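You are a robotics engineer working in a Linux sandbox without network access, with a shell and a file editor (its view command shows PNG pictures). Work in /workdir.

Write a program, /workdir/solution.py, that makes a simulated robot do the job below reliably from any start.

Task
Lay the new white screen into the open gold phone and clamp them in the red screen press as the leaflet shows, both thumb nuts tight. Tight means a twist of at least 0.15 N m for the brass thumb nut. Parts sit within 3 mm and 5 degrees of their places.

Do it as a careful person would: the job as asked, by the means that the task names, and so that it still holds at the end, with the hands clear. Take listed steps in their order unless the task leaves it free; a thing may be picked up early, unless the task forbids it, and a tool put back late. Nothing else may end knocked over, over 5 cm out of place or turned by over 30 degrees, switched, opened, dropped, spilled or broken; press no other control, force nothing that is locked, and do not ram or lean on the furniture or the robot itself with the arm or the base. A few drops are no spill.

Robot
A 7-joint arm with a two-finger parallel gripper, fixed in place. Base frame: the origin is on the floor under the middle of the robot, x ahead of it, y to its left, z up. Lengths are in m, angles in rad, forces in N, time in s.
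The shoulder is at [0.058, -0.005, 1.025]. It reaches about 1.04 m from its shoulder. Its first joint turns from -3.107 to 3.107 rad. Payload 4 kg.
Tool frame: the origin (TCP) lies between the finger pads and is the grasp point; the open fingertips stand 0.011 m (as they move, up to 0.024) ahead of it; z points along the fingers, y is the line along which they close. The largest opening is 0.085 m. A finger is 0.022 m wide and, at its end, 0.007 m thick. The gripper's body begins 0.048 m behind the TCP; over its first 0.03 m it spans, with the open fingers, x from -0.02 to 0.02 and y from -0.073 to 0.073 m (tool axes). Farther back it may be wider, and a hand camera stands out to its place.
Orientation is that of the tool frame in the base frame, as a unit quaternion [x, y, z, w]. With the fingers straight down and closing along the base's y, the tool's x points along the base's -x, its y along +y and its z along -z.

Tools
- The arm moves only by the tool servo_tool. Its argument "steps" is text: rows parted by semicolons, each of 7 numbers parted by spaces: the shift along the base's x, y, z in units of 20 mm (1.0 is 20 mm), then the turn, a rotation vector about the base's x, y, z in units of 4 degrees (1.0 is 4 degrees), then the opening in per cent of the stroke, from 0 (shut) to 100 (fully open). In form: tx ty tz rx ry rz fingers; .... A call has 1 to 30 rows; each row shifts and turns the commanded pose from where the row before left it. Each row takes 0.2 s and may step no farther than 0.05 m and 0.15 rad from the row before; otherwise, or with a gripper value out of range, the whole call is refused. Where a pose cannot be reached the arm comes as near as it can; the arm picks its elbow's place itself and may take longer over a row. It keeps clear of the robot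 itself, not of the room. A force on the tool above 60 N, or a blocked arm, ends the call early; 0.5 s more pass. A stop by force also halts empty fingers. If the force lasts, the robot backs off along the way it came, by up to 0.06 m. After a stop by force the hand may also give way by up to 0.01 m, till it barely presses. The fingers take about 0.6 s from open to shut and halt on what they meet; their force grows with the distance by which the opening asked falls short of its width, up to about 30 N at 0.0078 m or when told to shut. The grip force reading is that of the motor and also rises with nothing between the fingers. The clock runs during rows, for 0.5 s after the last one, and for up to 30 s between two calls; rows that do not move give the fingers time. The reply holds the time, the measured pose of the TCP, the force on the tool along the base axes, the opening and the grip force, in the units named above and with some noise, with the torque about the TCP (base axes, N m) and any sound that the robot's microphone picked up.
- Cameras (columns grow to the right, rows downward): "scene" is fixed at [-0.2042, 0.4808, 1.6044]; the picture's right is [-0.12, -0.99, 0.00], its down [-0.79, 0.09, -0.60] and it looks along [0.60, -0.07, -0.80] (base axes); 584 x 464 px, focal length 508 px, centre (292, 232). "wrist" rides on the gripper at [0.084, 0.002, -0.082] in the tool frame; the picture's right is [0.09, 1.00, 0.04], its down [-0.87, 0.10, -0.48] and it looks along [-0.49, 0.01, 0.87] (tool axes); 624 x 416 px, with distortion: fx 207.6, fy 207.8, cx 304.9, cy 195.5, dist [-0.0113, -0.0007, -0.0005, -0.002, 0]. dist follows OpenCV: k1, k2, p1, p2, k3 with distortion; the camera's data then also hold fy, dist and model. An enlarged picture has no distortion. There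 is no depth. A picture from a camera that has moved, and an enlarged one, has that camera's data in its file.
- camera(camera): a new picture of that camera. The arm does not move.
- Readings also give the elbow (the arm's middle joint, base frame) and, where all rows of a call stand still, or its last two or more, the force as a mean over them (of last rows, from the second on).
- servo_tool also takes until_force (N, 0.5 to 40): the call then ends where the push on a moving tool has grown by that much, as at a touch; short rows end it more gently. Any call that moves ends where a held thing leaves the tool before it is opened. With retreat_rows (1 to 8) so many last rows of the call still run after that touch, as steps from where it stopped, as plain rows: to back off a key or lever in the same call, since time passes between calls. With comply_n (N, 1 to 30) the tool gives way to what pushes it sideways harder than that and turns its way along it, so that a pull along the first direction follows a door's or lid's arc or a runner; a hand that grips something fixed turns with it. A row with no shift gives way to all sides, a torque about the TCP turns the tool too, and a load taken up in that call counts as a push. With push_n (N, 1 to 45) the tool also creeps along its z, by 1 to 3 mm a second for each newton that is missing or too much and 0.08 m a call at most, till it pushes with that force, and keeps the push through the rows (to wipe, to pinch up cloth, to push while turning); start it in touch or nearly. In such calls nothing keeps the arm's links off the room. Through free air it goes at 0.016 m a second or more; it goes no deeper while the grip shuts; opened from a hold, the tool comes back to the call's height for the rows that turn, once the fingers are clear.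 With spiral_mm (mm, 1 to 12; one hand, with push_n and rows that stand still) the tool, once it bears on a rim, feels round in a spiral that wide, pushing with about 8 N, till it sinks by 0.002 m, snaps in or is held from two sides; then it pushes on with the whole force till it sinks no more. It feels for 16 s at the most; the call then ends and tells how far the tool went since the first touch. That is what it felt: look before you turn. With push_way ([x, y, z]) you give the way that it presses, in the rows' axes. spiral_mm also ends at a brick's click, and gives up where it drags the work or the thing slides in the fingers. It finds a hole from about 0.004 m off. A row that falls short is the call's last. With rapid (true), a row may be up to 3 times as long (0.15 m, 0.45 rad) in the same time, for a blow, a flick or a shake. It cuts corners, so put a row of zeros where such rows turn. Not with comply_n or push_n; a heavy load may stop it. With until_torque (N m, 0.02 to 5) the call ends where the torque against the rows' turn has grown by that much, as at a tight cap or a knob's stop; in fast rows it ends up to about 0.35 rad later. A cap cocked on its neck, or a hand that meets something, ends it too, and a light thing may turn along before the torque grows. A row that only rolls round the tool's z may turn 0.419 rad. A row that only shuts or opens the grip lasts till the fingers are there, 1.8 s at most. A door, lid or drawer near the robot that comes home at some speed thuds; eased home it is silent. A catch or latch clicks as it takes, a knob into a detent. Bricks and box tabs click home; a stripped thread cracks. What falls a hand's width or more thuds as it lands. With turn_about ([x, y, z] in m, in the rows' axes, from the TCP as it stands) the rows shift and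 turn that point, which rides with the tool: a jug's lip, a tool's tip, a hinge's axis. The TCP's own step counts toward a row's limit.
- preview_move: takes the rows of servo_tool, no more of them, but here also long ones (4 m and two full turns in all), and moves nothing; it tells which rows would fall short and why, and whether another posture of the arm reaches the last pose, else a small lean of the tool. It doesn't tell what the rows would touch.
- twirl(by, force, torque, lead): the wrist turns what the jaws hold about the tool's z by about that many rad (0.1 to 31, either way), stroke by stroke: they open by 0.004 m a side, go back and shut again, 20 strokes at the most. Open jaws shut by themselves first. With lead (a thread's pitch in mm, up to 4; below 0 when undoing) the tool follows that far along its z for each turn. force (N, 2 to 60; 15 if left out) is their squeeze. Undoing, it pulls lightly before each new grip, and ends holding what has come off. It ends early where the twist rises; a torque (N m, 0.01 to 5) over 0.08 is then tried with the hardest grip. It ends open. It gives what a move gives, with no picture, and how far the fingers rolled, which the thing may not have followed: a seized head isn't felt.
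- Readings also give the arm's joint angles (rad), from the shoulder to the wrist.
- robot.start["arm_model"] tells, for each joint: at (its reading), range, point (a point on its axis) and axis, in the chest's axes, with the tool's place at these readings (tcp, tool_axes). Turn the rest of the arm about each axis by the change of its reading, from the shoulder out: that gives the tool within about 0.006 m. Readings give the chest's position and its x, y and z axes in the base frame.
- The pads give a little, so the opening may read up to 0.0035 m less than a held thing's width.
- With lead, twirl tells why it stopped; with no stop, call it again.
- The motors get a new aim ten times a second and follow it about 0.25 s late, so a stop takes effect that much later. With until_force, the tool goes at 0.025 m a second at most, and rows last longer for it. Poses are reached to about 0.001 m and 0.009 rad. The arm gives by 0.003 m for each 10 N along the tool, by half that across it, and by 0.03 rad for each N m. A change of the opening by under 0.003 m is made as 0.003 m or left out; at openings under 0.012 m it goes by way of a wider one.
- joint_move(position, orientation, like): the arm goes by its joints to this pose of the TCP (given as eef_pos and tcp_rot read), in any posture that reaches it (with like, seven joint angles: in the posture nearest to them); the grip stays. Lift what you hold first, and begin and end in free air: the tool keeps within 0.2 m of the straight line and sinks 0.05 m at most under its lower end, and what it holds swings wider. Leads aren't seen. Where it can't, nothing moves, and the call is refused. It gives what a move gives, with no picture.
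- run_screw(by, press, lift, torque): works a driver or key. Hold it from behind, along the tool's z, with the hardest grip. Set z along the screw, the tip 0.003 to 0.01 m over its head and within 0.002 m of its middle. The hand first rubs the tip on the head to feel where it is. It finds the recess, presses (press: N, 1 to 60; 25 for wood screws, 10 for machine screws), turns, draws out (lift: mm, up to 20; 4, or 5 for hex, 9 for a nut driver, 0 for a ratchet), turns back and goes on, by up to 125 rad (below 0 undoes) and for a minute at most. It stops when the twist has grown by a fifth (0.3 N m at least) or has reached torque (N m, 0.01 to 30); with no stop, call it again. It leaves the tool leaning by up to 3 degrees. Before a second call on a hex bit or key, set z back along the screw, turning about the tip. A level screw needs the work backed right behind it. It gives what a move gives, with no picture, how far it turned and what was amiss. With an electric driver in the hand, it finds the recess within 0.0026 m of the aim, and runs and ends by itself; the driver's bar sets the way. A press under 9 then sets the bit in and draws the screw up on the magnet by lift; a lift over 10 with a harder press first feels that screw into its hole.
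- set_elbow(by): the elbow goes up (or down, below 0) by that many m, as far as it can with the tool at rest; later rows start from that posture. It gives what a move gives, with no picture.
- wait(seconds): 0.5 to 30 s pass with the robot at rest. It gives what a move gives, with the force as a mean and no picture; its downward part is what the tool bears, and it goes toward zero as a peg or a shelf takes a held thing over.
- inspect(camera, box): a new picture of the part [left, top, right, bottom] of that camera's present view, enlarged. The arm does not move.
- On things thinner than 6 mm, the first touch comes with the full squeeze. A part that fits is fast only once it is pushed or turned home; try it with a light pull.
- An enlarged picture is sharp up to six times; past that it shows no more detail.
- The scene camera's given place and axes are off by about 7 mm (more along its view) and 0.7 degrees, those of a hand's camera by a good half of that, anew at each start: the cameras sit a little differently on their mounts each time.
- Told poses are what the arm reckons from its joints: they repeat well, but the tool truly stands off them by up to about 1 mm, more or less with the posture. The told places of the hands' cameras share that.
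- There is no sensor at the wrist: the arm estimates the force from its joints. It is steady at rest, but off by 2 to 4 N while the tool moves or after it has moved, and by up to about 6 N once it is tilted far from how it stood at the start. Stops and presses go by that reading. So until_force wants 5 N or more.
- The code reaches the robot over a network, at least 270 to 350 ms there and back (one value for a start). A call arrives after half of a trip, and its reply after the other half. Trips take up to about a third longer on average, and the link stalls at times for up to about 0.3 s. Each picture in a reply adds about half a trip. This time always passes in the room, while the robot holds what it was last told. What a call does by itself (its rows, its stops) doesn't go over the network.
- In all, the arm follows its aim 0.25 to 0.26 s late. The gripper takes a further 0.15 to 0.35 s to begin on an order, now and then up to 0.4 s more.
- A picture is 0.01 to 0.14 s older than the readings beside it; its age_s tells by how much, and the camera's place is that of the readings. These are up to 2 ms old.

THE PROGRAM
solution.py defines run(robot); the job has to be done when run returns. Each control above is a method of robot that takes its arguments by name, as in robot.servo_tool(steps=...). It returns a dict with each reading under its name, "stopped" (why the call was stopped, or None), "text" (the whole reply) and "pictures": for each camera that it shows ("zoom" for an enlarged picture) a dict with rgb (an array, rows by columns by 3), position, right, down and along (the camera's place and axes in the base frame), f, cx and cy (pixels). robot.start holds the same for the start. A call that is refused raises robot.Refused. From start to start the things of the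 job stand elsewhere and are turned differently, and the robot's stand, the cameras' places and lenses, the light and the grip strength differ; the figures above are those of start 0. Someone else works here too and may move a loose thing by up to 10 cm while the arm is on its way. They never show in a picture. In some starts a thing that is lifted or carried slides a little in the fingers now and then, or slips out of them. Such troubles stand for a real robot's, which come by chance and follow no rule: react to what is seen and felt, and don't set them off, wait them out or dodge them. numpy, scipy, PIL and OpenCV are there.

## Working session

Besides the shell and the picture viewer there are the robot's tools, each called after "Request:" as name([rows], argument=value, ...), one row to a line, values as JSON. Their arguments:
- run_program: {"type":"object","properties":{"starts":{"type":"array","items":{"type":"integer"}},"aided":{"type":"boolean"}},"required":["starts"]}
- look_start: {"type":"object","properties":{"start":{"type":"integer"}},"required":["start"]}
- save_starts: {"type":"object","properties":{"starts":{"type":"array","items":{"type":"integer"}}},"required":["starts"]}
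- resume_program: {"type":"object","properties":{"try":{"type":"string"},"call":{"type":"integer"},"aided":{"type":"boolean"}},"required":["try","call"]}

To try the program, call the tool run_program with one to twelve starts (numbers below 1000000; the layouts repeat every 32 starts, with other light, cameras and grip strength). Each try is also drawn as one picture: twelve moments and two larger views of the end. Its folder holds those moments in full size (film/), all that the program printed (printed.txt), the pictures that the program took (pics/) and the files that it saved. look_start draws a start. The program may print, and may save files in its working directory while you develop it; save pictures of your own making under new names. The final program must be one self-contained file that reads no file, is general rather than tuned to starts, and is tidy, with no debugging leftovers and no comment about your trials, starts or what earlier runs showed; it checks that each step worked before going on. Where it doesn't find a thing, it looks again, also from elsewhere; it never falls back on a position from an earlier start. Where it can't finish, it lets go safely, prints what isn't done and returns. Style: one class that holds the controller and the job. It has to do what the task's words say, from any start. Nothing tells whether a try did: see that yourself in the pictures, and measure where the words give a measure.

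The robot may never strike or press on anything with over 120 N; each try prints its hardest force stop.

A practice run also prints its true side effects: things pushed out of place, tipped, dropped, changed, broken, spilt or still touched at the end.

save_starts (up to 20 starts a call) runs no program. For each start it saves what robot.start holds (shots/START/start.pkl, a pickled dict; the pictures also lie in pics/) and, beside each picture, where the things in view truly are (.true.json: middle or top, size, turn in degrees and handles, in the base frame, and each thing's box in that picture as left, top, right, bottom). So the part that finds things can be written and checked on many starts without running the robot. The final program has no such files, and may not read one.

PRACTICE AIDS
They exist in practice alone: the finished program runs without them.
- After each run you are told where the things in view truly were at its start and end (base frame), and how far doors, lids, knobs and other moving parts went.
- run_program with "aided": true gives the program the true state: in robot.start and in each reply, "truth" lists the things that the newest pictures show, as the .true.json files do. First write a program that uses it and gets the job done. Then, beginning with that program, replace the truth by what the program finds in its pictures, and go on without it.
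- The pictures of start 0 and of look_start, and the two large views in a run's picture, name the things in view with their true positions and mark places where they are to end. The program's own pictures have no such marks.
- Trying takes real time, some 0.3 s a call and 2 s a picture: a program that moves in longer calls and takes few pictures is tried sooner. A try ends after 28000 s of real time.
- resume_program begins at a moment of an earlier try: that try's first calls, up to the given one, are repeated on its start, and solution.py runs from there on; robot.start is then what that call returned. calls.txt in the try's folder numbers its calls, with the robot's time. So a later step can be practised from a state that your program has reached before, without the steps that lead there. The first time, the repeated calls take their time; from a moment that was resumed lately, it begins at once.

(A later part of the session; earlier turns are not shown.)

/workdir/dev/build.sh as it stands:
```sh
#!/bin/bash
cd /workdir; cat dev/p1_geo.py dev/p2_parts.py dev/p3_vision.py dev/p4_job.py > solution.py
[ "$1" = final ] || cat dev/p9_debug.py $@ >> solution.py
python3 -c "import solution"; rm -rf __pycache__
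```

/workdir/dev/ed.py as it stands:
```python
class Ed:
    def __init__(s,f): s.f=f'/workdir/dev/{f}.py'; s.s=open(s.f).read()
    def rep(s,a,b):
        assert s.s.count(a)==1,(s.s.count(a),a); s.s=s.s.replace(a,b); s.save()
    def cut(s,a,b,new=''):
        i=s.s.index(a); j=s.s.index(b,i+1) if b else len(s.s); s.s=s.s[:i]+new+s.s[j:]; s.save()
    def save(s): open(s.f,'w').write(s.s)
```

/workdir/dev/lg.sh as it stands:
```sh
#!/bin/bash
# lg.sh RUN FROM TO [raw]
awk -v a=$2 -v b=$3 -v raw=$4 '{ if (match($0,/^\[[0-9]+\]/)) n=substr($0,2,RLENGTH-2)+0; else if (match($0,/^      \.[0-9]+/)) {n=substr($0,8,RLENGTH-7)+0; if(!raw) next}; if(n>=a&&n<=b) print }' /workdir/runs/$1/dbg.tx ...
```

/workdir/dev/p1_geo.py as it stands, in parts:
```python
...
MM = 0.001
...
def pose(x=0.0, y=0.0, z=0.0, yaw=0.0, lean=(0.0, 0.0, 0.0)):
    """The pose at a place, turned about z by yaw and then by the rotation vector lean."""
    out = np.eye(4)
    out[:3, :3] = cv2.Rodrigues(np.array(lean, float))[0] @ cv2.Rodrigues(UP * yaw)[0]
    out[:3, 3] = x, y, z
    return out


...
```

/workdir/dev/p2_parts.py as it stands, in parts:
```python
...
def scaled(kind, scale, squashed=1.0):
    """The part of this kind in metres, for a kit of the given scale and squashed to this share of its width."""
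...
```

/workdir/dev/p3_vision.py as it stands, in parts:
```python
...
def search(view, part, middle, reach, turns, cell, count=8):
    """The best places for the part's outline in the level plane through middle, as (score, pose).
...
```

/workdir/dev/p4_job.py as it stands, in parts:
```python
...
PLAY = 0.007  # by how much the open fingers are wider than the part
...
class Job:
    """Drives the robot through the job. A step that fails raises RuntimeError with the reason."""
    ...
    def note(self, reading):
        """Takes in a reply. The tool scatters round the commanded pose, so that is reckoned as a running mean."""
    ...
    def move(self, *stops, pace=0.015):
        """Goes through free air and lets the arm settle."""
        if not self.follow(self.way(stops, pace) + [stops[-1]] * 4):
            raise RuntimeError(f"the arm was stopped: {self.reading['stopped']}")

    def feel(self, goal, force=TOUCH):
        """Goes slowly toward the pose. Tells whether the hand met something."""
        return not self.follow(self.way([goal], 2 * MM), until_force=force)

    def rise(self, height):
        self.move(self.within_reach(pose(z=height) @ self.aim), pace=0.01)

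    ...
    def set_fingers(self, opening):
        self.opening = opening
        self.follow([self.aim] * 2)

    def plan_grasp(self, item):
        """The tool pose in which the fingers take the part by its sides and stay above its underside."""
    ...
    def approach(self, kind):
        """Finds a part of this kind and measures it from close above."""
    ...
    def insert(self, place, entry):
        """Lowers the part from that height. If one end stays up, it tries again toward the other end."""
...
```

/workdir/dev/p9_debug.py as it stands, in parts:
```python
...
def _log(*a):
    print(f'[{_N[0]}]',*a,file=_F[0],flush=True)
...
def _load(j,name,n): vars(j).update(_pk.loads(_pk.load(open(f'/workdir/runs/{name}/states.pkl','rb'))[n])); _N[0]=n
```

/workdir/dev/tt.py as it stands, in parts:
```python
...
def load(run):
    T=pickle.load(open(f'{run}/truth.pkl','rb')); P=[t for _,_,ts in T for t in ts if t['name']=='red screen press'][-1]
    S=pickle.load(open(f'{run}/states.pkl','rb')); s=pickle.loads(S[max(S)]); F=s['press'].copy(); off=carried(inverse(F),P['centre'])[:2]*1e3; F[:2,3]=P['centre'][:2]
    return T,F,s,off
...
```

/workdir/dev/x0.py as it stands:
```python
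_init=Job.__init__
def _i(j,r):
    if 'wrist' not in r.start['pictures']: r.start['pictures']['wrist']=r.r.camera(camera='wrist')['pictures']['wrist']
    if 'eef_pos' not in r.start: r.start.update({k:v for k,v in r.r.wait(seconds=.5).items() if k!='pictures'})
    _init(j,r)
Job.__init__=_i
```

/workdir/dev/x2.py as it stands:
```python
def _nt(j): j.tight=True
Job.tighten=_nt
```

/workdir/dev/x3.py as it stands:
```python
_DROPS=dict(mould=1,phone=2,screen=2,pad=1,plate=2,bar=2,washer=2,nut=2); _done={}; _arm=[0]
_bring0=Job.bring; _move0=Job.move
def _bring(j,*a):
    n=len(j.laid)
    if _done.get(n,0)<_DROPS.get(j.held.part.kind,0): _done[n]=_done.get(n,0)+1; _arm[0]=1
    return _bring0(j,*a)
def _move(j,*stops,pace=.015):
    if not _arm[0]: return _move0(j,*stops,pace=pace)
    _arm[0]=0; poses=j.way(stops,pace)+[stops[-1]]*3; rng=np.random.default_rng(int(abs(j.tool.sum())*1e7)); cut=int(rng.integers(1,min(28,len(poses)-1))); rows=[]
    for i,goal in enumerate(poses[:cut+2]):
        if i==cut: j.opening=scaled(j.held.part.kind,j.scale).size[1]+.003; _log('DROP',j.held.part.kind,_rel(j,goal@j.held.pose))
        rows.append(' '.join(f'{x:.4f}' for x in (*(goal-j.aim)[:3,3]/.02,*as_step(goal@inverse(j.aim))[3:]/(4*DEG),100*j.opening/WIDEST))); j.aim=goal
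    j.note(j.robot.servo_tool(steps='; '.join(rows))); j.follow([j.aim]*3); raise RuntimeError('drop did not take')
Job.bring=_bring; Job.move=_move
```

```bash
cd /workdir; dev/lg.sh 033_start14 100 146 raw | grep -v measure; echo; grep -A28 "lay_next pad" runs/033_start4/dbg.txt | sed -e 's/ M\[[^]]*\]//; s/ j7.*//; s/  */ /g; s/servo_tool//' | cut -c1-130; grep END runs/033*/dbg.txt
```

```text
 .100 t231.9 p[ 661.5 -140. 813.3] F[1.0, 1.5, 0.5] w63.2 g0.1
 .101 {'until_force': 6.0} t234.2 p[ 661.8 -140.2 800.5] F[0.3, 2.0, 0.8] w63.2 g0.2
 .102 t235.8 p[ 661.8 -140.2 800.4] F[0.3, 2.0, 0.7] w57.1 g0.0
 .103 t238.2 p[ 662.2 -140.4 801.9] F[0.3, 1.7, 3.6] w46.4 g14.6
 .104 t240.7 p[ 661.8 -140.2 818.9] F[1.4, 2.0, 0.2] w51.6 g0.1
[104] > mean force: [1.62, 2.02, 0.21] / stopped in row 6: the held thing left the tool
[104] FAIL move it slipped from the fingers
 .105 t242.3 p[ 661.8 -140.2 818.9] F[1.6, 1.9, 0.3] w63.5 g0.0
 .106 t244.6 p[ 661.9 -140.5 843.6] F[0.3, 0.5, 0.5] w63.5 g0.1
[106] -- lay_next pad
 .107 t247.4 p[ 662. -139.9 860. ] F[0.1, 0.3, -0.2] w80.3 g0.0
 .109 t250.6 p[ 662.2 -134.9 822.6] F[-1.1, 0.9, -0.1] w80.3 g0.1
 .111 t258.4 p[ 663.8 -135.4 812.8] F[-0.9, 1.2, -0.8] w63.5 g0.1
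 .112 {'until_force': 6.0} t260.7 p[ 663.8 -135.4 800.4] F[-1.3, 1.3, -0.2] w63.5 g0.0
 .113 t262.3 p[ 663.8 -135.4 800.6] F[-1.1, 1.4, -0.3] w57.7 g0.0
 .114 t264.9 p[ 664. -135.3 800.3] F[-0.1, 1.0, 0.2] w52.5 g4.3
[114] > mean force: [-1.14, 1.18, 0.78] / stopped in row 2: the held thing left the tool
 .115 t266.9 p[ 663.5 -135.1 817.9] F[-1.1, 0.1, -1.0] w51.9 g2.7
 .117 t274.2 p[647.6 109.8 849.9] F[0.6, -0.2, -0.9] w51.9 g2.7
 .119 t276.6 p[647.5 109.9 849.8] F[0.8, -0.4, -0.4] w51.9 g3.5
 .121 t279.2 p[648.3 110.4 829.9] F[1.0, 0.0, 1.1] w51.9 g3.0
 .122 {'until_force': 6.0} t281.8 p[648.5 110.3 823.4] F[0.6, -0.7, 1.5] w54.8 g0.0
[122] FAIL feel it slipped from the fingers
 .123 t283.3 p[648.2 110.6 823.9] F[-0.3, 0.0, 1.7] w66.4 g0.1
 .124 t285.5 p[648.1 111.1 848.6] F[0.1, 0.9, 0.2] w66.4 g0.0
[124] -- lay_next pad
 .125 t288.5 p[647.4 107.7 882.8] F[-1.0, 1.6, -0.1] w80.3 g0.0
 .127 t291.7 p[648.5 110.1 845.4] F[-0.8, 1.1, 0.9] w80.3 g0.1
 .129 t294.4 p[648.8 110.2 836.5] F[1.0, 0.4, 0.5] w63.5 g0.2
 .130 {'until_force': 6.0} t296.7 p[648.6 110.2 823.6] F[0.7, -0.3, 1.0] w63.2 g0.1
 .131 t298.3 p[648.7 110.3 823.9] F[0.5, -0.3, 0.9] w57.1 g0.0
 .132 t300.7 p[648.7 109.8 823.3] F[0.8, -0.9, 3.0] w51.9 g11.1
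[132] > mean force: [0.64, -0.32, 1.58] / stopped in row 2: the held thing left the tool
 .133 t301.8 p[648.9 109.9 837.2] F[1.4, 0.4, 0.4] w50.8 g0.0
[133] > stopped in row 2: the held thing left the tool
[133] FAIL move it slipped from the fingers
 .134 t304.1 p[649.9 110.1 839.5] F[1.8, 0.9, 0.2] w62.9 g0.0
 .135 t306.4 p[649.2 110.3 863.8] F[-0.2, 0.4, -1.0] w62.9 g0.2
[135] -- lay_next pad
 .136 t309.2 p[648.4 111.3 882.5] F[-1.3, 0.5, -1.1] w80.9 g0.0
 .138 t312.3 p[647.7 110.6 845.2] F[0.0, 0.8, 1.0] w80.9 g0.1
 .140 t320.1 p[648. 110.9 835.7] F[0.3, 0.4, 0.9] w63.5 g0.0
 .141 {'until_force': 6.0} t322.4 p[648.2 110. 822.7] F[0.9, 0.3, 0.2] w63.5 g0.0
 .142 t323.8 p[648.2 109.9 822.6] F[0.4, 0.4, 0.3] w57.7 g0.1
 .143 t326.1 p[648.2 109.5 822.9] F[1.0, -0.6, 1.0] w54.5 g10.0
[143] > mean force: [0.77, 0.27, 1.38] / stopped in row 2: the held thing left the tool
 .144 t327.3 p[648.2 109.6 840.5] F[0.0, -0.1, -1.1] w56.0 g2.7
[144] > stopped in row 3: the held thing left the tool
[144] FAIL move the arm was stopped: stopped in row 3: the held thing left the tool
 .145 t329.3 p[648. 109.4 850. ] F[0.8, -1.0, -1.1] w50.5 g0.1
[145] FAIL move it slipped from the fingers
 .146 t330.8 p[648. 109.4 850. ] F[0.7, -1.1, -1.1] w62.3 g0.1

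[94] -- lay_next pad
 .95  t213.9 p[593.7 197.1 863.7] F[-0.3, -0.5, -0.5] w74.7 g0.1
[96] measure pad [172.5 -36.1 1.5 -0.3 0. 96.8] q0.82
 .97  t221.9 p[594.1 196.9 825.1] F[0.5, -0.9, -0.5] w74.7 g0.0
[98] measure pad [172.4 -36.2 1.5 -0.3 -0.2 96.8] q0.82
 .99  t229.3 p[593.6 197.3 814.8] F[0.1, -0.7, 0.4] w58.8 g0.0
 .100  {'until_force': 6.0} t231.3 p[594.1 197.3 802.9] F[-0.9, 0.1, 0.1] w58.8 g0.1
 .101  t233.1 p[594.1 197.4 803.2] F[-0.5, 0.5, -0.5] w52.9 g0.1
 .102  t234.8 p[593.9 197.6 803.6] F[-0.8, 0.8, 0.5] w47.4 g3.7
 .103  t236.8 p[593.9 197.5 820.6] F[-0.3, -0.1, -0.8] w47.4 g3.4
[104] measure_held pad [ 0.2 -0.1 7.8 0.6 -0.1 0.1] q0.93 w47.4/47.4
 .105  t244.9 p[492.8 343.1 850.7] F[-0.7, -1.1, -1.2] w47.4 g3.2
[106] measure_held pad [ 0.3 -0.2 7.8 0.8 -0.2 0.1] q1.00 w47.4/47.4
 .107  t247.4 p[492.9 343.1 850.7] F[-0.7, -1.1, -1.3] w47.4 g3.5
[108] check_press [-0.1 0.1 -0. ] d0.1 [1.0, 1.0] 
 .109  t250.3 p[493.2 342.8 830.6] F[0.3, -0.1, 0.5] w47.4 g4.1
 .110  {'until_force': 6.0} t252.6 p[493.8 342.4 823.5] F[-1.2, -0.1, 0.4] w47.4 g3.1
[110] feel [ 0.2 0.4 21.3 -0.2 0. -0.3] True [-1.2, -0.1, 0.4]
[111] measure_held pad [ 0.3 -0.3 8.2 0.9 -0.1 0.2] q0.96 w47.4/47.4
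 .112  t255.0 p[493.9 342.6 823.5] F[-1.3, -0.1, -0.2] w58.8 g0.1
 .113  t257.3 p[493.3 342.4 848.1] F[-0.8, 0.0, -0.2] w58.8 g0.0
[114] measure pad [ 0.2 0.4 21.5 0. 0.2 -0.2] q1.00
[114] -- lay_next plate
 .115  t263.9 p[296.3 489. 863.4] F[-0.3, -1.2, -0.4] w77.0 g0.0
[116] measure plate [-243.7 -28.5 -0.1 -0.1 0. 81.6] q1.00
 .117  t267.2 p[296.4 488.5 826. ] F[-0.6, 0.7, -0.4] w77.0 g0.0
[118] measure plate [-243.8 -28.5 -0.2 -0.1 -0. 81.6] q1.00
 .119  t270.1 p[296. 488. 813.] F[-0.7, 0.2, -1.0] w59.9 g0.0
 .120  {'until_force': 6.0} t271.9 p[295.8 488. 802.7] F[-0.2, 0.1, -0.7] w59.9 g0.1
runs/033_start14/dbg.txt:[315] END 694.3 cpu 71
runs/033_start4/dbg.txt:[243] END 506.9 cpu 39
```

```bash
cd /workdir; cat > dev/pads.py <<'E'
import re,glob,sys
for f in sorted(glob.glob(f'runs/{sys.argv[1]}/dbg.txt')):
    on=False; out=[]; last=None
    for l in open(f):
        if 'lay_next' in l and '--' in l: on=sys.argv[2] in l
        if not on: continue
        m=re.search(r' w([\d.]+) g([\d.]+)',l)
        if m:
            if float(m[2])>.8: out.append((f'({last}) ' if last else '')+f'{m[1]}/{m[2]}'); last=None
            else:
                if last is None and out: out.append('|')
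                last=m[1]
        if 'left the tool' in l and '>' in l: out.append('LEFT')
        if 'FAIL' in l: out.append('FAIL')
    if out: print(f[5:-8],' '.join(out)[:230])
E
python3 dev/pads.py '0[23]*' pad
```

```text
026_start13 (50.7) 44.7/7.9 44.5/7.3 44.5/8.2 44.5/7.8 44.5/7.4 44.7/8.6 |
026_start17 (56.0) 48.3/8.7 48.3/8.2 48.3/8.5 48.3/7.8 48.3/8.5 48.3/9.1 |
026_start4 (51.4) 44.8/6.8 44.8/6.6 | LEFT FAIL FAIL FAIL FAIL FAIL FAIL
026_start9 (58.8) 51.6/5.8 51.6/5.8 51.6/6.1 51.6/4.8 51.6/5.3 51.6/6.3 |
027_start1 (50.8) 43.7/8.2 43.3/8.0 43.3/7.6 43.3/7.8 43.3/8.0 43.3/7.7 43.7/8.6 |
027_start12 (57.0) 49.7/8.7 49.7/7.9 49.7/8.3 49.7/7.8 49.7/8.1 49.7/7.6 49.7/8.5 |
027_start2 (57.5) 50.0/5.7 49.5/5.6 49.5/5.7 49.5/6.0 49.5/5.8 49.5/6.4 |
027_start22 (50.8) 44.4/9.1 44.1/8.7 44.1/8.8 44.1/8.7 44.1/8.8 44.4/9.0 |
027_start28 (52.7) 45.2/7.8 45.2/7.0 45.2/7.4 45.2/7.6 45.2/7.1 45.2/7.6 |
027_start3 (56.6) 48.4/7.2 48.4/6.4 48.4/6.3 48.4/6.4 48.4/6.2 48.4/6.4 |
027_start31 (56.8) 48.8/5.9 48.8/5.9 48.8/5.1 48.8/5.9 48.8/5.6 48.8/5.9 |
027_start4 (51.4) 44.8/6.8 44.8/6.5 44.8/6.6 44.8/6.8 44.8/6.5 44.8/6.8 |
027_start6 (57.2) 49.2/6.8 49.2/6.0 49.2/6.3 49.2/6.4 49.2/6.3 49.2/7.4 |
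027_start8 (52.0) 44.5/8.3 44.5/7.7 44.5/8.2 44.5/8.2 44.5/8.3 44.5/8.2 |
027_start9 (58.4) 51.6/5.8 51.6/5.3 51.6/5.9 51.6/5.8 51.6/5.7 51.6/5.7 51.6/6.5 |
030_start1 (52.1) 43.3/8.0 43.3/7.7 43.3/7.7 43.3/7.6 43.3/7.8 43.7/8.4 |
030_start10 (52.3) 44.5/9.2 44.5/8.0 44.5/8.8 44.5/8.2 44.5/8.1 44.9/8.9 |
030_start11 (57.5) 50.5/5.7 50.5/5.9 50.5/5.4 50.5/5.4 50.5/5.4 50.8/6.7 |
030_start15 (52.4) 45.2/21.1 LEFT | LEFT FAIL (51.9) 44.4/8.9 43.5/9.4 43.5/9.7 43.5/10.1 43.5/9.1 43.5/9.7 43.5/9.2 43.5/10.0 | (51.7) 44.0/14.9 LEFT | LEFT FAIL (52.4) 47.2/11.6 LEFT | LEFT FAIL (52.4) 49.6/16.8 LEFT | LEFT FAIL (52.4) 47.2
030_start3 (56.6) 48.4/6.5 48.4/6.9 48.4/6.6 48.4/6.3 48.4/6.9 48.4/6.2 48.8/7.9 |
030_start7 (53.6) 46.0/5.4 46.0/5.4 46.0/5.3 46.0/5.3 46.0/5.4 46.0/6.1 |
033_start14 (57.1) 46.4/14.6 | LEFT FAIL (57.7) 52.5/4.3 LEFT 51.9/2.7 51.9/2.7 51.9/3.5 51.9/3.0 | FAIL (57.1) 51.9/11.1 LEFT | LEFT FAIL (57.7) 54.5/10.0 LEFT 56.0/2.7 LEFT FAIL | FAIL
033_start4 (52.9) 47.4/3.7 47.4/3.4 47.4/3.2 47.4/3.5 47.4/4.1 47.4/3.1 |
```

```bash
cd /workdir; python3 - <<'E'
import pickle
T=pickle.load(open('runs/033_start14/truth.pkl','rb'))
for n,_,ts in T:
    if n in (101,102,103,104,105,113,114,115,131,132,133,142,143,144,145):
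        for t in ts:
            if 'foam pad' in t['name']: print(n,{k:v for k,v in t.items() if k not in('name','box','boxes')})
E
dev/lg.sh 030_start15 100 330 raw | grep -B3 -A2 "left the tool" | grep -v "FAIL\|measure" | cut -c1-110 | head -70; ls runs/033_start14/pics | sed -n 100,112p; sed -n 102,104p runs/033_start14/calls.txt
```

```text
101 {'centre': [0.662, -0.14, 0.785], 'size': [0.124, 0.057, 0.008], 'yaw': -177.0, 'tilt': 0, 'foot_top_z': [0.781, 0.789]}
102 {'centre': [0.662, -0.14, 0.785], 'size': [0.124, 0.057, 0.008], 'yaw': -177.0, 'tilt': 0, 'foot_top_z': [0.781, 0.789]}
103 {'centre': [0.663, -0.14, 0.785], 'size': [0.124, 0.057, 0.008], 'yaw': -177.0, 'tilt': 0, 'foot_top_z': [0.781, 0.789]}
104 {'centre': [0.663, -0.135, 0.785], 'size': [0.124, 0.057, 0.008], 'yaw': -174.0, 'tilt': 0, 'foot_top_z': [0.781, 0.789]}
105 {'centre': [0.663, -0.135, 0.785], 'size': [0.124, 0.057, 0.008], 'yaw': -174.0, 'tilt': 0, 'foot_top_z': [0.781, 0.789]}
113 {'centre': [0.663, -0.135, 0.785], 'size': [0.124, 0.057, 0.008], 'yaw': -174.0, 'tilt': 0, 'foot_top_z': [0.781, 0.789]}
114 {'centre': [0.663, -0.135, 0.785], 'size': [0.124, 0.057, 0.008], 'yaw': -174.0, 'tilt': 0, 'foot_top_z': [0.781, 0.789]}
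115 {'centre': [0.663, -0.135, 0.803], 'size': [0.124, 0.057, 0.008], 'yaw': -174.0, 'tilt': 0, 'foot_top_z': [0.798, 0.807]}
131 {'centre': [0.649, 0.109, 0.808], 'size': [0.124, 0.057, 0.008], 'yaw': -83.0, 'tilt': 0, 'foot_top_z': [0.803, 0.812]}
132 {'centre': [0.649, 0.109, 0.808], 'size': [0.124, 0.057, 0.008], 'yaw': -84.0, 'tilt': 0, 'foot_top_z': [0.804, 0.812]}
133 {'centre': [0.649, 0.109, 0.808], 'size': [0.124, 0.057, 0.008], 'yaw': -84.0, 'tilt': 0, 'foot_top_z': [0.803, 0.812]}
142 {'centre': [0.649, 0.109, 0.808], 'size': [0.124, 0.057, 0.008], 'yaw': -84.0, 'tilt': 0, 'foot_top_z': [0.803, 0.812]}
143 {'centre': [0.648, 0.109, 0.807], 'size': [0.124, 0.057, 0.008], 'yaw': -83.0, 'tilt': 0, 'foot_top_z': [0.803, 0.812]}
144 {'centre': [0.648, 0.109, 0.808], 'size': [0.124, 0.057, 0.008], 'yaw': -83.0, 'tilt': 0, 'foot_top_z': [0.803, 0.812]}
145 {'centre': [0.648, 0.109, 0.808], 'size': [0.124, 0.057, 0.008], 'yaw': -83.0, 'tilt': 0, 'foot_top_z': [0.803, 0.812]}
 .138 t280.9 p[241.1 637.7 814.3] F[0.1, 1.2, -1.1] w53.2 g34.6
 .140 t283.0 p[206.8 606.3 844.7] F[1.6, 1.5, 1.2] w44.4 g0.0
[140] > stopped in row 4: the held thing left the tool
 .141 t284.7 p[206.5 606.7 844.4] F[1.0, 0.4, 0.9] w56.4 g0.1
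--
 .157 t322.3 p[229.1 626.7 814.2] F[-0.6, -0.8, -0.9] w53.2 g33.9
 .159 t325.4 p[267.5 529.5 855. ] F[-0.8, 0.5, 0.2] w44.4 g0.0
[159] > stopped in row 9: the held thing left the tool
 .160 t327.1 p[267.5 529.4 855.2] F[-0.8, 1.1, 0.1] w56.4 g0.1
--
 .176 t364.2 p[259. 533.2 812.6] F[-0.7, -0.9, -2.0] w53.2 g35.0
 .178 t366.8 p[312.3 472.4 833.1] F[0.9, -0.8, 1.0] w44.4 g0.1
[178] > stopped in row 5: the held thing left the tool
 .179 t368.4 p[312.3 472.4 833.2] F[0.9, -0.6, 1.0] w56.4 g0.0
--
 .250 t572.0 p[365.6 412.2 894.4] F[0.8, 0.7, -1.2] w53.2 g37.3
 .251 t573.7 p[337.4 464.5 894.6] F[-0.6, -1.8, 1.3] w43.5 g0.1
[251] > stopped in row 5: the held thing left the tool
 .252 t575.2 p[337.4 464.6 894.5] F[-1.1, -1.5, 1.3] w55.6 g0.0
--
 .259 {'until_force': 6.0} t589.7 p[432.9 478.5 815.9] F[-0.9, 0.2, 1.2] w60.8 g0.1
 .260 t591.3 p[432.8 478.5 815.8] F[-1.0, 0.2, 1.2] w51.7 g0.0
 .261 t593.8 p[431.9 478.3 815.6] F[-0.6, -0.4, 0.6] w44.0 g14.9
[261] > mean force: [-0.64, -0.33, 1.76] / stopped in row 2: the held thing left the tool
 .262 t595.1 p[431.8 478. 836. ] F[-0.4, -0.7, -1.4] w41.6 g0.0
[262] > stopped in row 4: the held thing left the tool
 .263 t596.8 p[431.7 477.9 835.6] F[-0.1, -0.5, -0.8] w53.6 g0.1
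--
 .276 {'until_force': 6.0} t631.2 p[431.6 478.6 815.7] F[-0.4, -0.5, 2.1] w61.2 g0.1
 .277 t632.7 p[431.6 478.6 815.9] F[-0.5, -0.4, 2.1] w52.4 g0.0
 .278 t635.2 p[431.5 478.6 816.3] F[-0.4, -0.4, 1.1] w47.2 g11.6
[278] > mean force: [-0.45, -0.6, 2.18] / stopped in row 2: the held thing left the tool
 .279 t638.0 p[431.3 478.4 836.6] F[0.2, -1.2, 0.0] w42.4 g0.1
[279] > mean force: [0.07, -1.33, -0.07] / stopped in row 7: the held thing left the tool
 .280 t639.8 p[431.3 478.4 836.6] F[0.0, -1.2, 0.0] w54.5 g0.0
--
 .293 {'until_force': 6.0} t673.9 p[431.3 478. 815.2] F[0.4, -0.8, 1.1] w61.2 g0.1
 .294 t675.6 p[431.3 478. 815.2] F[0.3, -0.8, 1.3] w52.4 g0.1
 .295 t678.2 p[431.3 478. 815.3] F[0.1, -0.8, 1.7] w49.6 g16.8
[295] > mean force: [0.19, -0.84, 1.68] / stopped in row 2: the held thing left the tool
 .296 t679.9 p[430.8 477.7 835.5] F[-0.7, -0.8, -0.9] w44.4 g0.0
[296] > mean force: [-0.87, -0.8, -0.77] / stopped in row 5: the held thing left the tool
 .297 t681.6 p[430.8 477.7 835.4] F[-0.7, -0.7, -1.0] w56.4 g0.0
--
 .310 {'until_force': 6.0} t716.3 p[430.4 478.1 816.2] F[0.2, -0.5, 2.3] w61.2 g0.1
 .311 t718.0 p[430.4 478.1 816.1] F[0.1, -0.5, 2.3] w52.4 g0.0
 .312 t720.6 p[430.2 478. 815.9] F[0.3, -0.1, 2.1] w47.2 g4.4
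[312] > mean force: [0.02, -0.52, 2.74] / stopped in row 2: the held thing left the tool
 .313 t722.2 p[430.7 478. 836.3] F[0.1, 0.5, -0.9] w44.8 g2.1
[313] > mean force: [0.08, 0.4, -0.77] / stopped in row 5: the held thing left the tool
 .314 t724.8 p[430.1 477.6 876.4] F[-0.2, -1.0, -0.8] w42.0 g0.1
188_zoom.png
190_zoom.json
190_zoom.png
192_zoom.json
192_zoom.png
195_zoom.json
195_zoom.png
197_zoom.json
197_zoom.png
203_zoom.json
203_zoom.png
206_zoom.json
206_zoom.png
102 235.8 s servo_tool
103 238.2 s servo_tool
104 240.7 s servo_tool
```

```bash
cd /workdir; cat > dev/x1.py <<'E'
def _x(j):
    _load(j,'033_start14',95)
    for extra,steps in ((0,(1,-5.5)),(0,(1,-9)),(0,(1,-2.5)),(0,(1,-2.5,-6,-9.5)),(4,(1,-5.5)),(4,(1,-9)),(4,(-9,)),(-2,(1,-7)),(0,(-7,)),(0,(1,-14)),(4,(1,-14)),(0,(1,-5.5))):
        item=j.approach('pad'); W=item.part.size[1]; g=j.plan_grasp(item)@pose(z=extra*MM); j.opening=W+PLAY
        j.move(g@pose(z=-.016)); j.feel(g); out=[]
        for s in steps:
            j.set_fingers(W+s*MM); out.append(f"{j.reading['width']*1e3-W*1e3:.1f}/{j.reading['grip_force']}"+'L'*bool(j.reading['stopped']))
        for _ in range(4):
            j.note(j.robot.wait(seconds=.5)); out.append(f"{j.reading['width']*1e3-W*1e3:.1f}/{j.reading['grip_force']}")
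        _log('EXP',extra,steps,*out); j.set_fingers(W+.01); j.rise(.025)
Job.run=_x
E
dev/build.sh dev/x0.py dev/x1.py
```

```text
(no output)
```

Request:
resume_program(try="033_start14", call=95, aided=true)

```text
start 14: the program ran to its end; ended at 633 s after 171 calls; force stops 0; side effects: none; picture: runs/034_start14/film.png
truly, at the start (base frame, m): green silicone mould middle [0.603, 0.262, 0.786], turned 6.0 degrees; open gold phone middle [0.632, -0.059, 0.785], turned -176.0 degrees; new white screen middle [0.579, 0.436, 0.782], turned 173.0 degrees; blue foam pad middle [0.662, -0.14, 0.785], turned -177.0 degrees; silver pressure plate middle [0.596, 0.349, 0.784], turned -177.0 degrees; yellow cross bar middle [0.564, 0.099, 0.785], turned -84.0 degrees; white washer middle [0.693, -0.198, 0.783], turned 101.0 degrees; white washer middle [0.698, -0.238, 0.783], turned 112.0 degrees; brass thumb nut middle [0.789, -0.279, 0.775], turned -35.0 degrees; brass thumb nut middle [0.59, -0.211, 0.781], turned 25.0 degrees; long black board middle [0.62, 0.105, 0.774], turned -84.0 degrees
truly, at the end (base frame, m): green silicone mould middle [0.648, 0.108, 0.794], turned 96.0 degrees; open gold phone middle [0.648, 0.107, 0.799], turned -84.0 degrees; new white screen middle [0.648, 0.108, 0.802], turned 97.0 degrees; blue foam pad middle [0.666, -0.141, 0.785], turned -177.0 degrees; yellow cross bar middle [0.564, 0.099, 0.785], turned -84.0 degrees; white washer middle [0.693, -0.198, 0.783], turned 101.0 degrees; white washer middle [0.698, -0.238, 0.783], turned 112.0 degrees; brass thumb nut middle [0.789, -0.279, 0.775], turned -35.0 degrees; brass thumb nut middle [0.59, -0.211, 0.781], turned 25.0 degrees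; screen cloth middle [0.873, -0.14, 0.769], its own corners [[0.788, -0.075, 0.769], [0.808, -0.221, 0.769], [0.954, -0.204, 0.769], [0.934, -0.058, 0.769]], 100% lying open; red screen press middle [0.648, 0.108, 0.813], turned -84.0 degrees; long black board middle [0.62, 0.105, 0.774], turned -84.0 degrees; water bottle middle [0.898, -0.283, 0.854], turned -93.0 degrees; water bottle cap middle [0.898, -0.283, 0.935], turned -93.0 degrees; UV lamp start key middle [0.951, -0.001, 0.845], slid to -0.0 (shut 0.0, open 0.001); leaflet middle [0.805, 0.161, 0.901], turned -84.0 degrees
truly, parts that move: UV lamp start key slides from 0 (shut) to 1 (open) mm: -0 at the start, -0 to -0 on the way, -0 at the end; UV lamp drawer slides from 0 (shut) to 154 (open) mm: 0 at the start, 0 to 0 on the way, 0 at the end; ultrasonic bath lid turns from 0 (shut) to 105 (open) degrees: -0 at the start, -0 to -0 on the way, -0 at the end; warming plate switch turns from -14 (shut) to 14 (open) degrees: -14 at the start, -14 to -14 on the way, -14 at the end; warming plate dial turns from 0 (shut) to 180 (open) degrees: 132.4 at the start, 132.4 to 132.4 on the way, 132.4 at the end
```

```bash
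cd /workdir; grep -h "EXP\|FAIL" runs/034*/dbg.txt
```

```text
[107] EXP 0 (1, -5.5) 0.3/0.1 -4.0/4.4L -4.3/2.9 -4.3/2.8 -4.3/3.1 -4.3/2.9
[121] EXP 0 (1, -9) 0.3/0.1 -7.2/6.0 -7.2/6.5 -7.2/6.8 -7.2/6.8 -7.2/6.1
[135] EXP 0 (1, -2.5) 0.3/0.0 -8.1/12.8 -1.1/8.4 -2.3/1.6 -2.3/1.4 -2.3/1.7
[151] EXP 0 (1, -2.5, -6, -9.5) 0.3/0.1 -9.2/9.9 -5.2/3.1L -7.2/5.7 -7.2/5.7 -7.2/5.9 -7.2/5.7 -7.5/5.4
[165] EXP 4 (1, -5.5) 1.2/0.0 -4.3/3.1 -4.3/3.9 -4.3/3.3 -4.3/3.1 -4.3/3.0
[179] EXP 4 (1, -9) 0.3/0.1 -7.2/5.8 -7.2/6.2 -7.2/5.5 -7.2/6.1 -7.2/6.0
[192] EXP 4 (-9,) -7.2/6.1 -7.2/6.0 -7.2/6.0 -7.2/6.1 -7.2/6.0
[206] EXP -2 (1, -7) 0.3/0.1 -5.5/4.2 -5.5/4.4 -5.5/4.7 -5.5/4.1 -5.5/4.6
[219] EXP 0 (-7,) -5.2/4.3 -5.2/3.4 -5.2/3.5 -5.2/3.9 -5.2/3.8
[233] EXP 0 (1, -14) 0.3/0.0 -10.7/12.9 -10.7/13.0 -10.7/12.9 -10.7/12.8 -10.7/13.0
[247] EXP 4 (1, -14) 0.9/0.1 -10.1/13.3 -10.4/13.2 -10.4/12.3 -10.4/12.3 -10.4/12.7
[261] EXP 0 (1, -5.5) 0.9/0.1 -4.9/3.5 -4.9/3.5 -4.9/3.8 -4.9/3.3 -4.9/4.1
```

```bash
cd /workdir; grep "lay_next pad" runs/030_start15/dbg.txt | head -3; N=$(grep "lay_next pad" runs/030_start15/dbg.txt | head -1 | sed 's/\[\([0-9]*\)\].*/\1/')
sed -i "s/_load(j,'033_start14',95)/_load(j,'030_start15',$N)/; s/for extra,steps in .*/for extra,steps in ((0,(1,-9)),(0,(1,-14)),(0,(-14,)),(0,(-9,)),(0,(1,-20)),(0,(1,-5.5)))*3:/" dev/x1.py; dev/build.sh dev/x0.py dev/x1.py
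```

```text
[88] -- lay_next pad
[99] -- lay_next pad
[253] -- lay_next pad
```

Request:
resume_program(try="030_start15", call=88, aided=true)

```text
start 15: the program ran to its end; ended at 779 s after 249 calls; force stops 0; side effects: none; picture: runs/035_start15/film.png
truly, at the start (base frame, m): green silicone mould middle [0.304, 0.568, 0.779], turned 42.0 degrees; open gold phone middle [0.514, 0.335, 0.777], turned 46.0 degrees; new white screen middle [0.184, 0.699, 0.775], turned -147.0 degrees; blue foam pad middle [0.569, 0.248, 0.778], turned -140.0 degrees; silver pressure plate middle [0.242, 0.638, 0.777], turned 50.0 degrees; yellow cross bar middle [0.367, 0.413, 0.778], turned -48.0 degrees; white washer middle [0.644, 0.246, 0.776], turned 152.0 degrees; white washer middle [0.673, 0.212, 0.776], turned -46.0 degrees; brass thumb nut middle [0.419, 0.289, 0.768], turned -24.0 degrees; brass thumb nut middle [0.623, 0.139, 0.774], turned -62.0 degrees
truly, at the end (base frame, m): green silicone mould middle [0.43, 0.469, 0.785], turned 132.0 degrees; open gold phone middle [0.43, 0.469, 0.789], turned -48.0 degrees; new white screen middle [0.43, 0.469, 0.792], turned -48.0 degrees; blue foam pad middle [0.576, 0.254, 0.778], turned -140.0 degrees; silver pressure plate middle [0.242, 0.638, 0.777], turned 50.0 degrees; yellow cross bar middle [0.367, 0.413, 0.778], turned -48.0 degrees; white washer middle [0.644, 0.246, 0.776], turned 152.0 degrees; white washer middle [0.673, 0.212, 0.776], turned -46.0 degrees; brass thumb nut middle [0.419, 0.289, 0.768], turned -24.0 degrees; brass thumb nut middle [0.623, 0.139, 0.774], turned -62.0 degrees; water bottle middle [0.81, 0.251, 0.847], turned -44.0 degrees; screen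 cloth middle [0.757, 0.397, 0.762], its own corners [[0.649, 0.401, 0.762], [0.75, 0.293, 0.762], [0.86, 0.391, 0.762], [0.759, 0.499, 0.762]], 100% lying open; water bottle cap middle [0.81, 0.251, 0.928], turned -44.0 degrees; red screen press middle [0.43, 0.469, 0.802], turned -48.0 degrees; long black board middle [0.409, 0.45, 0.767], turned -48.0 degrees; leaflet middle [0.527, 0.603, 0.894], turned -48.0 degrees
truly, parts that move: UV lamp start key slides from 0 (shut) to 1 (open) mm: -0 at the start, -0 to -0 on the way, -0 at the end; ultrasonic bath lid turns from 0 (shut) to 105 (open) degrees: -0 at the start, -0 to -0 on the way, -0 at the end; warming plate switch turns from -14 (shut) to 14 (open) degrees: -14 at the start, -14 to -14 on the way, -14 at the end; warming plate dial turns from 0 (shut) to 180 (open) degrees: 127.7 at the start, 127.7 to 127.7 on the way, 127.7 at the end
```

```bash
cd /workdir; grep -h "EXP\|FAIL" runs/035*/dbg.txt
```

```text
[100] EXP 0 (1, -9) 0.5/0.1 -6.6/17.4 -7.4/8.2 -7.0/8.8 -7.0/8.6 -7.0/8.8
[114] EXP 0 (1, -14) 0.2/0.0 -10.8/19.2 -10.8/19.4 -10.8/19.4 -10.8/18.6 -10.8/19.3
[127] EXP 0 (-14,) -11.0/20.8 -10.8/19.1 -10.8/19.0 -10.8/19.0 -10.8/19.0
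[140] EXP 0 (-9,) -7.5/10.5 -7.5/10.3 -7.5/10.0 -7.5/10.7 -7.5/10.2
[154] EXP 0 (1, -20) 0.9/0.0 -13.1/38.3 -13.1/38.0 -13.1/38.0 -13.1/37.6 -13.1/37.7
[168] EXP 0 (1, -5.5) 0.4/0.0 -4.3/4.5L -4.7/4.2 -4.7/4.5 -4.7/4.1 -4.7/4.9
[182] EXP 0 (1, -9) 0.9/0.0 -8.7/5.6 -7.5/8.1 -7.5/8.0 -7.5/8.6 -7.5/8.7
[196] EXP 0 (1, -14) 0.2/0.1 -10.8/19.2 -10.8/18.8 -10.8/18.8 -10.8/19.0 -10.8/18.7
[209] EXP 0 (-14,) -11.0/20.9 -10.8/19.0 -10.8/18.8 -10.8/19.0 -10.8/18.7
[222] EXP 0 (-9,) -7.5/10.0 -7.5/9.7 -7.5/9.9 -7.5/10.0 -7.5/10.0
[236] EXP 0 (1, -20) 0.9/0.1 -13.1/38.2 -13.1/37.9 -13.1/38.6 -13.6/37.7 -13.6/38.1
[250] EXP 0 (1, -5.5) 0.4/0.1 -6.7/8.0 -6.7/8.3 -6.7/8.3 -6.7/8.4 -6.7/7.3
[264] EXP 0 (1, -9) 0.9/0.0 -7.5/9.9 -7.5/9.7 -7.5/9.8 -7.5/10.2 -7.5/10.1
[278] EXP 0 (1, -14) 0.9/0.1 -10.8/19.5 -10.8/19.1 -10.8/19.3 -10.8/19.4 -10.8/18.8
[291] EXP 0 (-14,) -11.0/20.7 -10.8/18.5 -10.8/19.1 -10.8/18.7 -10.8/18.8
[304] EXP 0 (-9,) -7.5/9.7 -7.5/9.8 -7.5/9.2 -7.5/9.7 -7.5/9.6
[318] EXP 0 (1, -20) 0.9/0.1 -13.1/38.5 -13.1/38.1 -13.6/38.2 -13.6/38.3 -13.6/38.0
[332] EXP 0 (1, -5.5) 0.4/0.0 -4.3/6.3L -4.7/12.3 -5.9/6.7 -5.9/7.4 -5.4/5.5
```

```bash
cd /workdir; cat > /tmp/e.py <<'E'
import sys; sys.path.insert(0,'/workdir/dev')
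from ed import Ed
e=Ed('p4_job')
e.rep("pad=0.0055","pad=0.0125")
e.rep('''        self.set_fingers(part.size[1] + 1 * MM)
''','''        if part.kind != 'pad':
            self.set_fingers(part.size[1] + 1 * MM)
''')
e.rep('''        self.held = None
        self.set_fingers(self.reading['width'] + 0.012)
''','''        width = scaled(self.held.part.kind, self.scale).size[1] if self.held else self.reading['width']
        self.held = None
        self.set_fingers(width + 0.012)
''')
Ed('p2_parts').rep("8.3), 8.8, 180","8.3), 7.4, 180")
E
python3 /tmp/e.py; dev/build.sh dev/x2.py dev/x3.py
cat > dev/brief.sh <<'E'
#!/bin/bash
# brief.sh RUN : last measure before each action, failures, shoves
awk '/^\[[0-9]+\] measure /{m=$0; c++; next} /DROP|FAIL|push|stroke|survey|END|Trace|Error|MOVED|heard|sound/{if(m)print m" x"c; m="";c=0; if($0!~/slipped/||!d)print; d=($0~/DROP/)||(d&&$0!~/slipped/); next} /measure_held|-- /{if(m)print m" x"c; m="";c=0}' /workdir/runs/$1/dbg.txt | sed -e 's/; the commanded pose.*//; s/  */ /g; s/\[ /[/g; s/\([0-9]\)\.[0-9]\? *\([] ]\)/\1\2/g; s/measure //; s/survey (None,)/S/' | grep -v "> " | cut -c1-110 | paste -sd' ' | sed 's/ \(\[[0-9]*\] DROP\)/\n\1/g'
E
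chmod +x dev/brief.sh
```

```text
(no output)
```

Request:
run_program(starts=[18,19], aided=true)

```text
start 18: the program ran to its end; ended at 5164 s after 1051 calls; force stops 0; side effects: none; picture: runs/036_start18/film.png
truly, at the start (base frame, m): green silicone mould middle [0.332, 0.533, 0.783], turned 49.0 degrees; open gold phone middle [0.559, 0.335, 0.782], turned -115.0 degrees; new white screen middle [0.209, 0.643, 0.78], turned -123.0 degrees; blue foam pad middle [0.619, 0.253, 0.783], turned 58.0 degrees; silver pressure plate middle [0.264, 0.586, 0.782], turned -131.0 degrees; yellow cross bar middle [0.411, 0.39, 0.783], turned -41.0 degrees; white washer middle [0.699, 0.268, 0.781], turned -30.0 degrees; white washer middle [0.733, 0.236, 0.781], turned 164.0 degrees; brass thumb nut middle [0.811, 0.236, 0.773], turned 19.0 degrees; brass thumb nut middle [0.672, 0.159, 0.779], turned -39.0 degrees; red screen press middle [0.467, 0.454, 0.807], turned -41.0 degrees; long black board middle [0.448, 0.433, 0.772], turned -41.0 degrees; leaflet middle [0.546, 0.599, 0.899], turned -41.0 degrees
truly, at the end (base frame, m): green silicone mould middle [0.383, 0.504, 0.822], turned 32.0 degrees; open gold phone middle [0.559, 0.335, 0.782], turned -115.0 degrees; new white screen middle [0.209, 0.643, 0.78], turned -123.0 degrees; blue foam pad middle [0.619, 0.253, 0.783], turned 58.0 degrees; silver pressure plate middle [0.264, 0.586, 0.782], turned -131.0 degrees; yellow cross bar middle [0.411, 0.39, 0.783], turned -41.0 degrees; white washer middle [0.699, 0.268, 0.781], turned -30.0 degrees; white washer middle [0.733, 0.236, 0.781], turned 164.0 degrees; brass thumb nut middle [0.811, 0.236, 0.773], turned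 19.0 degrees; brass thumb nut middle [0.672, 0.159, 0.779], turned -39.0 degrees; white phone middle [0.309, 0.792, 0.77], turned 49.0 degrees; charger lead plug middle [0.199, 0.865, 0.769], turned 79.0 degrees
truly, parts that move: ultrasonic bath start key slides from 0 (shut) to 1 (open) mm: -0 at the start, -0 to -0 on the way, -0 at the end; ultrasonic bath lid turns from 0 (shut) to 105 (open) degrees: -0 at the start, -0 to -0 on the way, -0 at the end; UV lamp start key slides from 0 (shut) to 1 (open) mm: -0 at the start, -0 to -0 on the way, -0 at the end; warming plate switch turns from -14 (shut) to 14 (open) degrees: -14 at the start, -14 to -14 on the way, -14 at the end
Trouble in laying the silicone mould: it slipped from the fingers.
Trouble in laying the silicone mould: it could not be measured.
Trouble in laying the silicone mould: it could not be measured.
Trouble in laying the silicone mould: it could not be measured.
Trouble in laying the silicone mould: it could not be measured.
Trouble in laying the silicone mould: it could not be measured.
Trouble in laying the silicone mould: it could not be measured.
Trouble in laying the silicone mould: it could not be measured.
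Trouble in laying the silicone mould: it could not be measured.
Trouble in laying the silicone mould: it could not be measured.
Not done: laying the silicone mould, laying the gold phone, laying the new screen, laying the foam pad, laying the pressure plate, laying the cross bar, laying the left washer, laying the right washer, laying the left thumb nut, laying the right thumb nut, tightening the thumb nuts.

start 19: the program ran to its end; ended at 2459 s after 978 calls; force stops 0; side effects: none; picture: runs/036_start19/film.png
truly, at the start (base frame, m): green silicone mould middle [0.309, 0.433, 0.769], turned 51.0 degrees; open gold phone middle [0.619, 0.203, 0.768], turned 50.0 degrees; new white screen middle [0.177, 0.534, 0.766], turned -142.0 degrees; blue foam pad middle [0.547, 0.236, 0.768], turned -131.0 degrees; silver pressure plate middle [0.242, 0.485, 0.767], turned -133.0 degrees; yellow cross bar middle [0.397, 0.283, 0.768], turned 139.0 degrees; white washer middle [0.691, 0.182, 0.767], turned -56.0 degrees; white washer middle [0.722, 0.156, 0.767], turned 132.0 degrees; brass thumb nut middle [0.547, 0.109, 0.76], turned 32.0 degrees; brass thumb nut middle [0.7, 0.264, 0.76], turned -159.0 degrees; long black board middle [0.429, 0.338, 0.758], turned -39.0 degrees; red screen press middle [0.448, 0.361, 0.797], turned -39.0 degrees; leaflet middle [0.52, 0.508, 0.885], turned -39.0 degrees; water bottle cap middle [0.848, 0.188, 0.919], turned 13.0 degrees
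truly, at the end (base frame, m): green silicone mould middle [0.448, 0.362, 0.778], turned -38.0 degrees; open gold phone middle [0.448, 0.362, 0.783], turned -39.0 degrees; new white screen middle [0.447, 0.362, 0.786], turned 141.0 degrees; blue foam pad middle [0.448, 0.361, 0.792], turned 141.0 degrees; silver pressure plate middle [0.448, 0.361, 0.799], turned 141.0 degrees; yellow cross bar middle [0.449, 0.361, 0.806], turned 141.0 degrees; white washer middle [0.38, 0.416, 0.813], turned -58.0 degrees; white washer middle [0.517, 0.306, 0.813], turned 91.0 degrees; brass thumb nut middle [0.7, 0.262, 0.76], turned 52.0 degrees; brass thumb nut middle [0.379, 0.416, 0.83], turned 101.0 degrees; water bottle cap middle [0.848, 0.188, 0.919], turned 13.0 degrees; water bottle middle [0.848, 0.188, 0.838], turned 13.0 degrees; screen cloth middle [0.781, 0.343, 0.753], its own corners [[0.675, 0.329, 0.753], [0.792, 0.24, 0.753], [0.884, 0.355, 0.753], [0.766, 0.444, 0.753]], 100% lying open; red screen press middle [0.448, 0.361, 0.797], turned -39.0 degrees; leaflet middle [0.52, 0.508, 0.885], turned -39.0 degrees; long black board middle [0.429, 0.338, 0.758], turned -39.0 degrees
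truly, parts that move: ultrasonic bath start key slides from 0 (shut) to 1 (open) mm: -0 at the start, -0 to -0 on the way, -0 at the end; UV lamp start key slides from 0 (shut) to 1 (open) mm: -0 at the start, -0 to -0 on the way, -0 at the end; warming plate switch turns from -14 (shut) to 14 (open) degrees: -14 at the start, -14 to -14 on the way, -14 at the end; warming plate dial turns from 0 (shut) to 180 (open) degrees: 53.3 at the start, 53.3 to 53.3 on the way, 53.3 at the end; UV lamp drawer slides from 0 (shut) to 157 (open) mm: 0 at the start, 0 to 0 on the way, 0 at the end
Trouble in laying the silicone mould: it slipped from the fingers.
Trouble in laying the silicone mould: it slipped from the fingers.
Trouble in laying the gold phone: it slipped from the fingers.
Trouble in laying the gold phone: the fingers do not get round it.
Trouble in laying the gold phone: the fingers do not get round it.
Trouble in laying the gold phone: the fingers do not get round it.
Trouble in laying the gold phone: the fingers do not get round it.
Trouble in laying the gold phone: it slipped from the fingers.
Trouble in laying the new screen: it slipped from the fingers.
Trouble in laying the new screen: it slipped from the fingers.
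Trouble in laying the foam pad: the fingers do not get round it.
Trouble in laying the foam pad: the fingers do not get round it.
Trouble in laying the foam pad: it slipped from the fingers.
Trouble in laying the pressure plate: it slipped from the fingers.
Trouble in laying the pressure plate: it slipped from the fingers.
Trouble in laying the cross bar: it slipped from the fingers.
Trouble in laying the left washer: it slipped from the fingers.
Trouble in laying the left washer: it slipped from the fingers.
Trouble in laying the left washer: it does not lie true.
Trouble in laying the right washer: it slipped from the fingers.
Trouble in laying the left thumb nut: it slipped from the fingers.
Trouble in laying the left thumb nut: it could not be measured.
Trouble in laying the left thumb nut: it slipped from the fingers.
Trouble in laying the left thumb nut: it could not be measured.
Trouble in laying the left thumb nut: it could not be measured.
Trouble in laying the left thumb nut: it does not go down into its place.
Trouble in laying the left thumb nut: it does not go down into its place.
Trouble in laying the left thumb nut: it does not go down into its place.
Trouble in laying the left thumb nut: it does not go down into its place.
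Trouble in laying the left thumb nut: it does not go down into its place.
Not done: laying the left thumb nut, laying the right thumb nut, tightening the thumb nuts.
```

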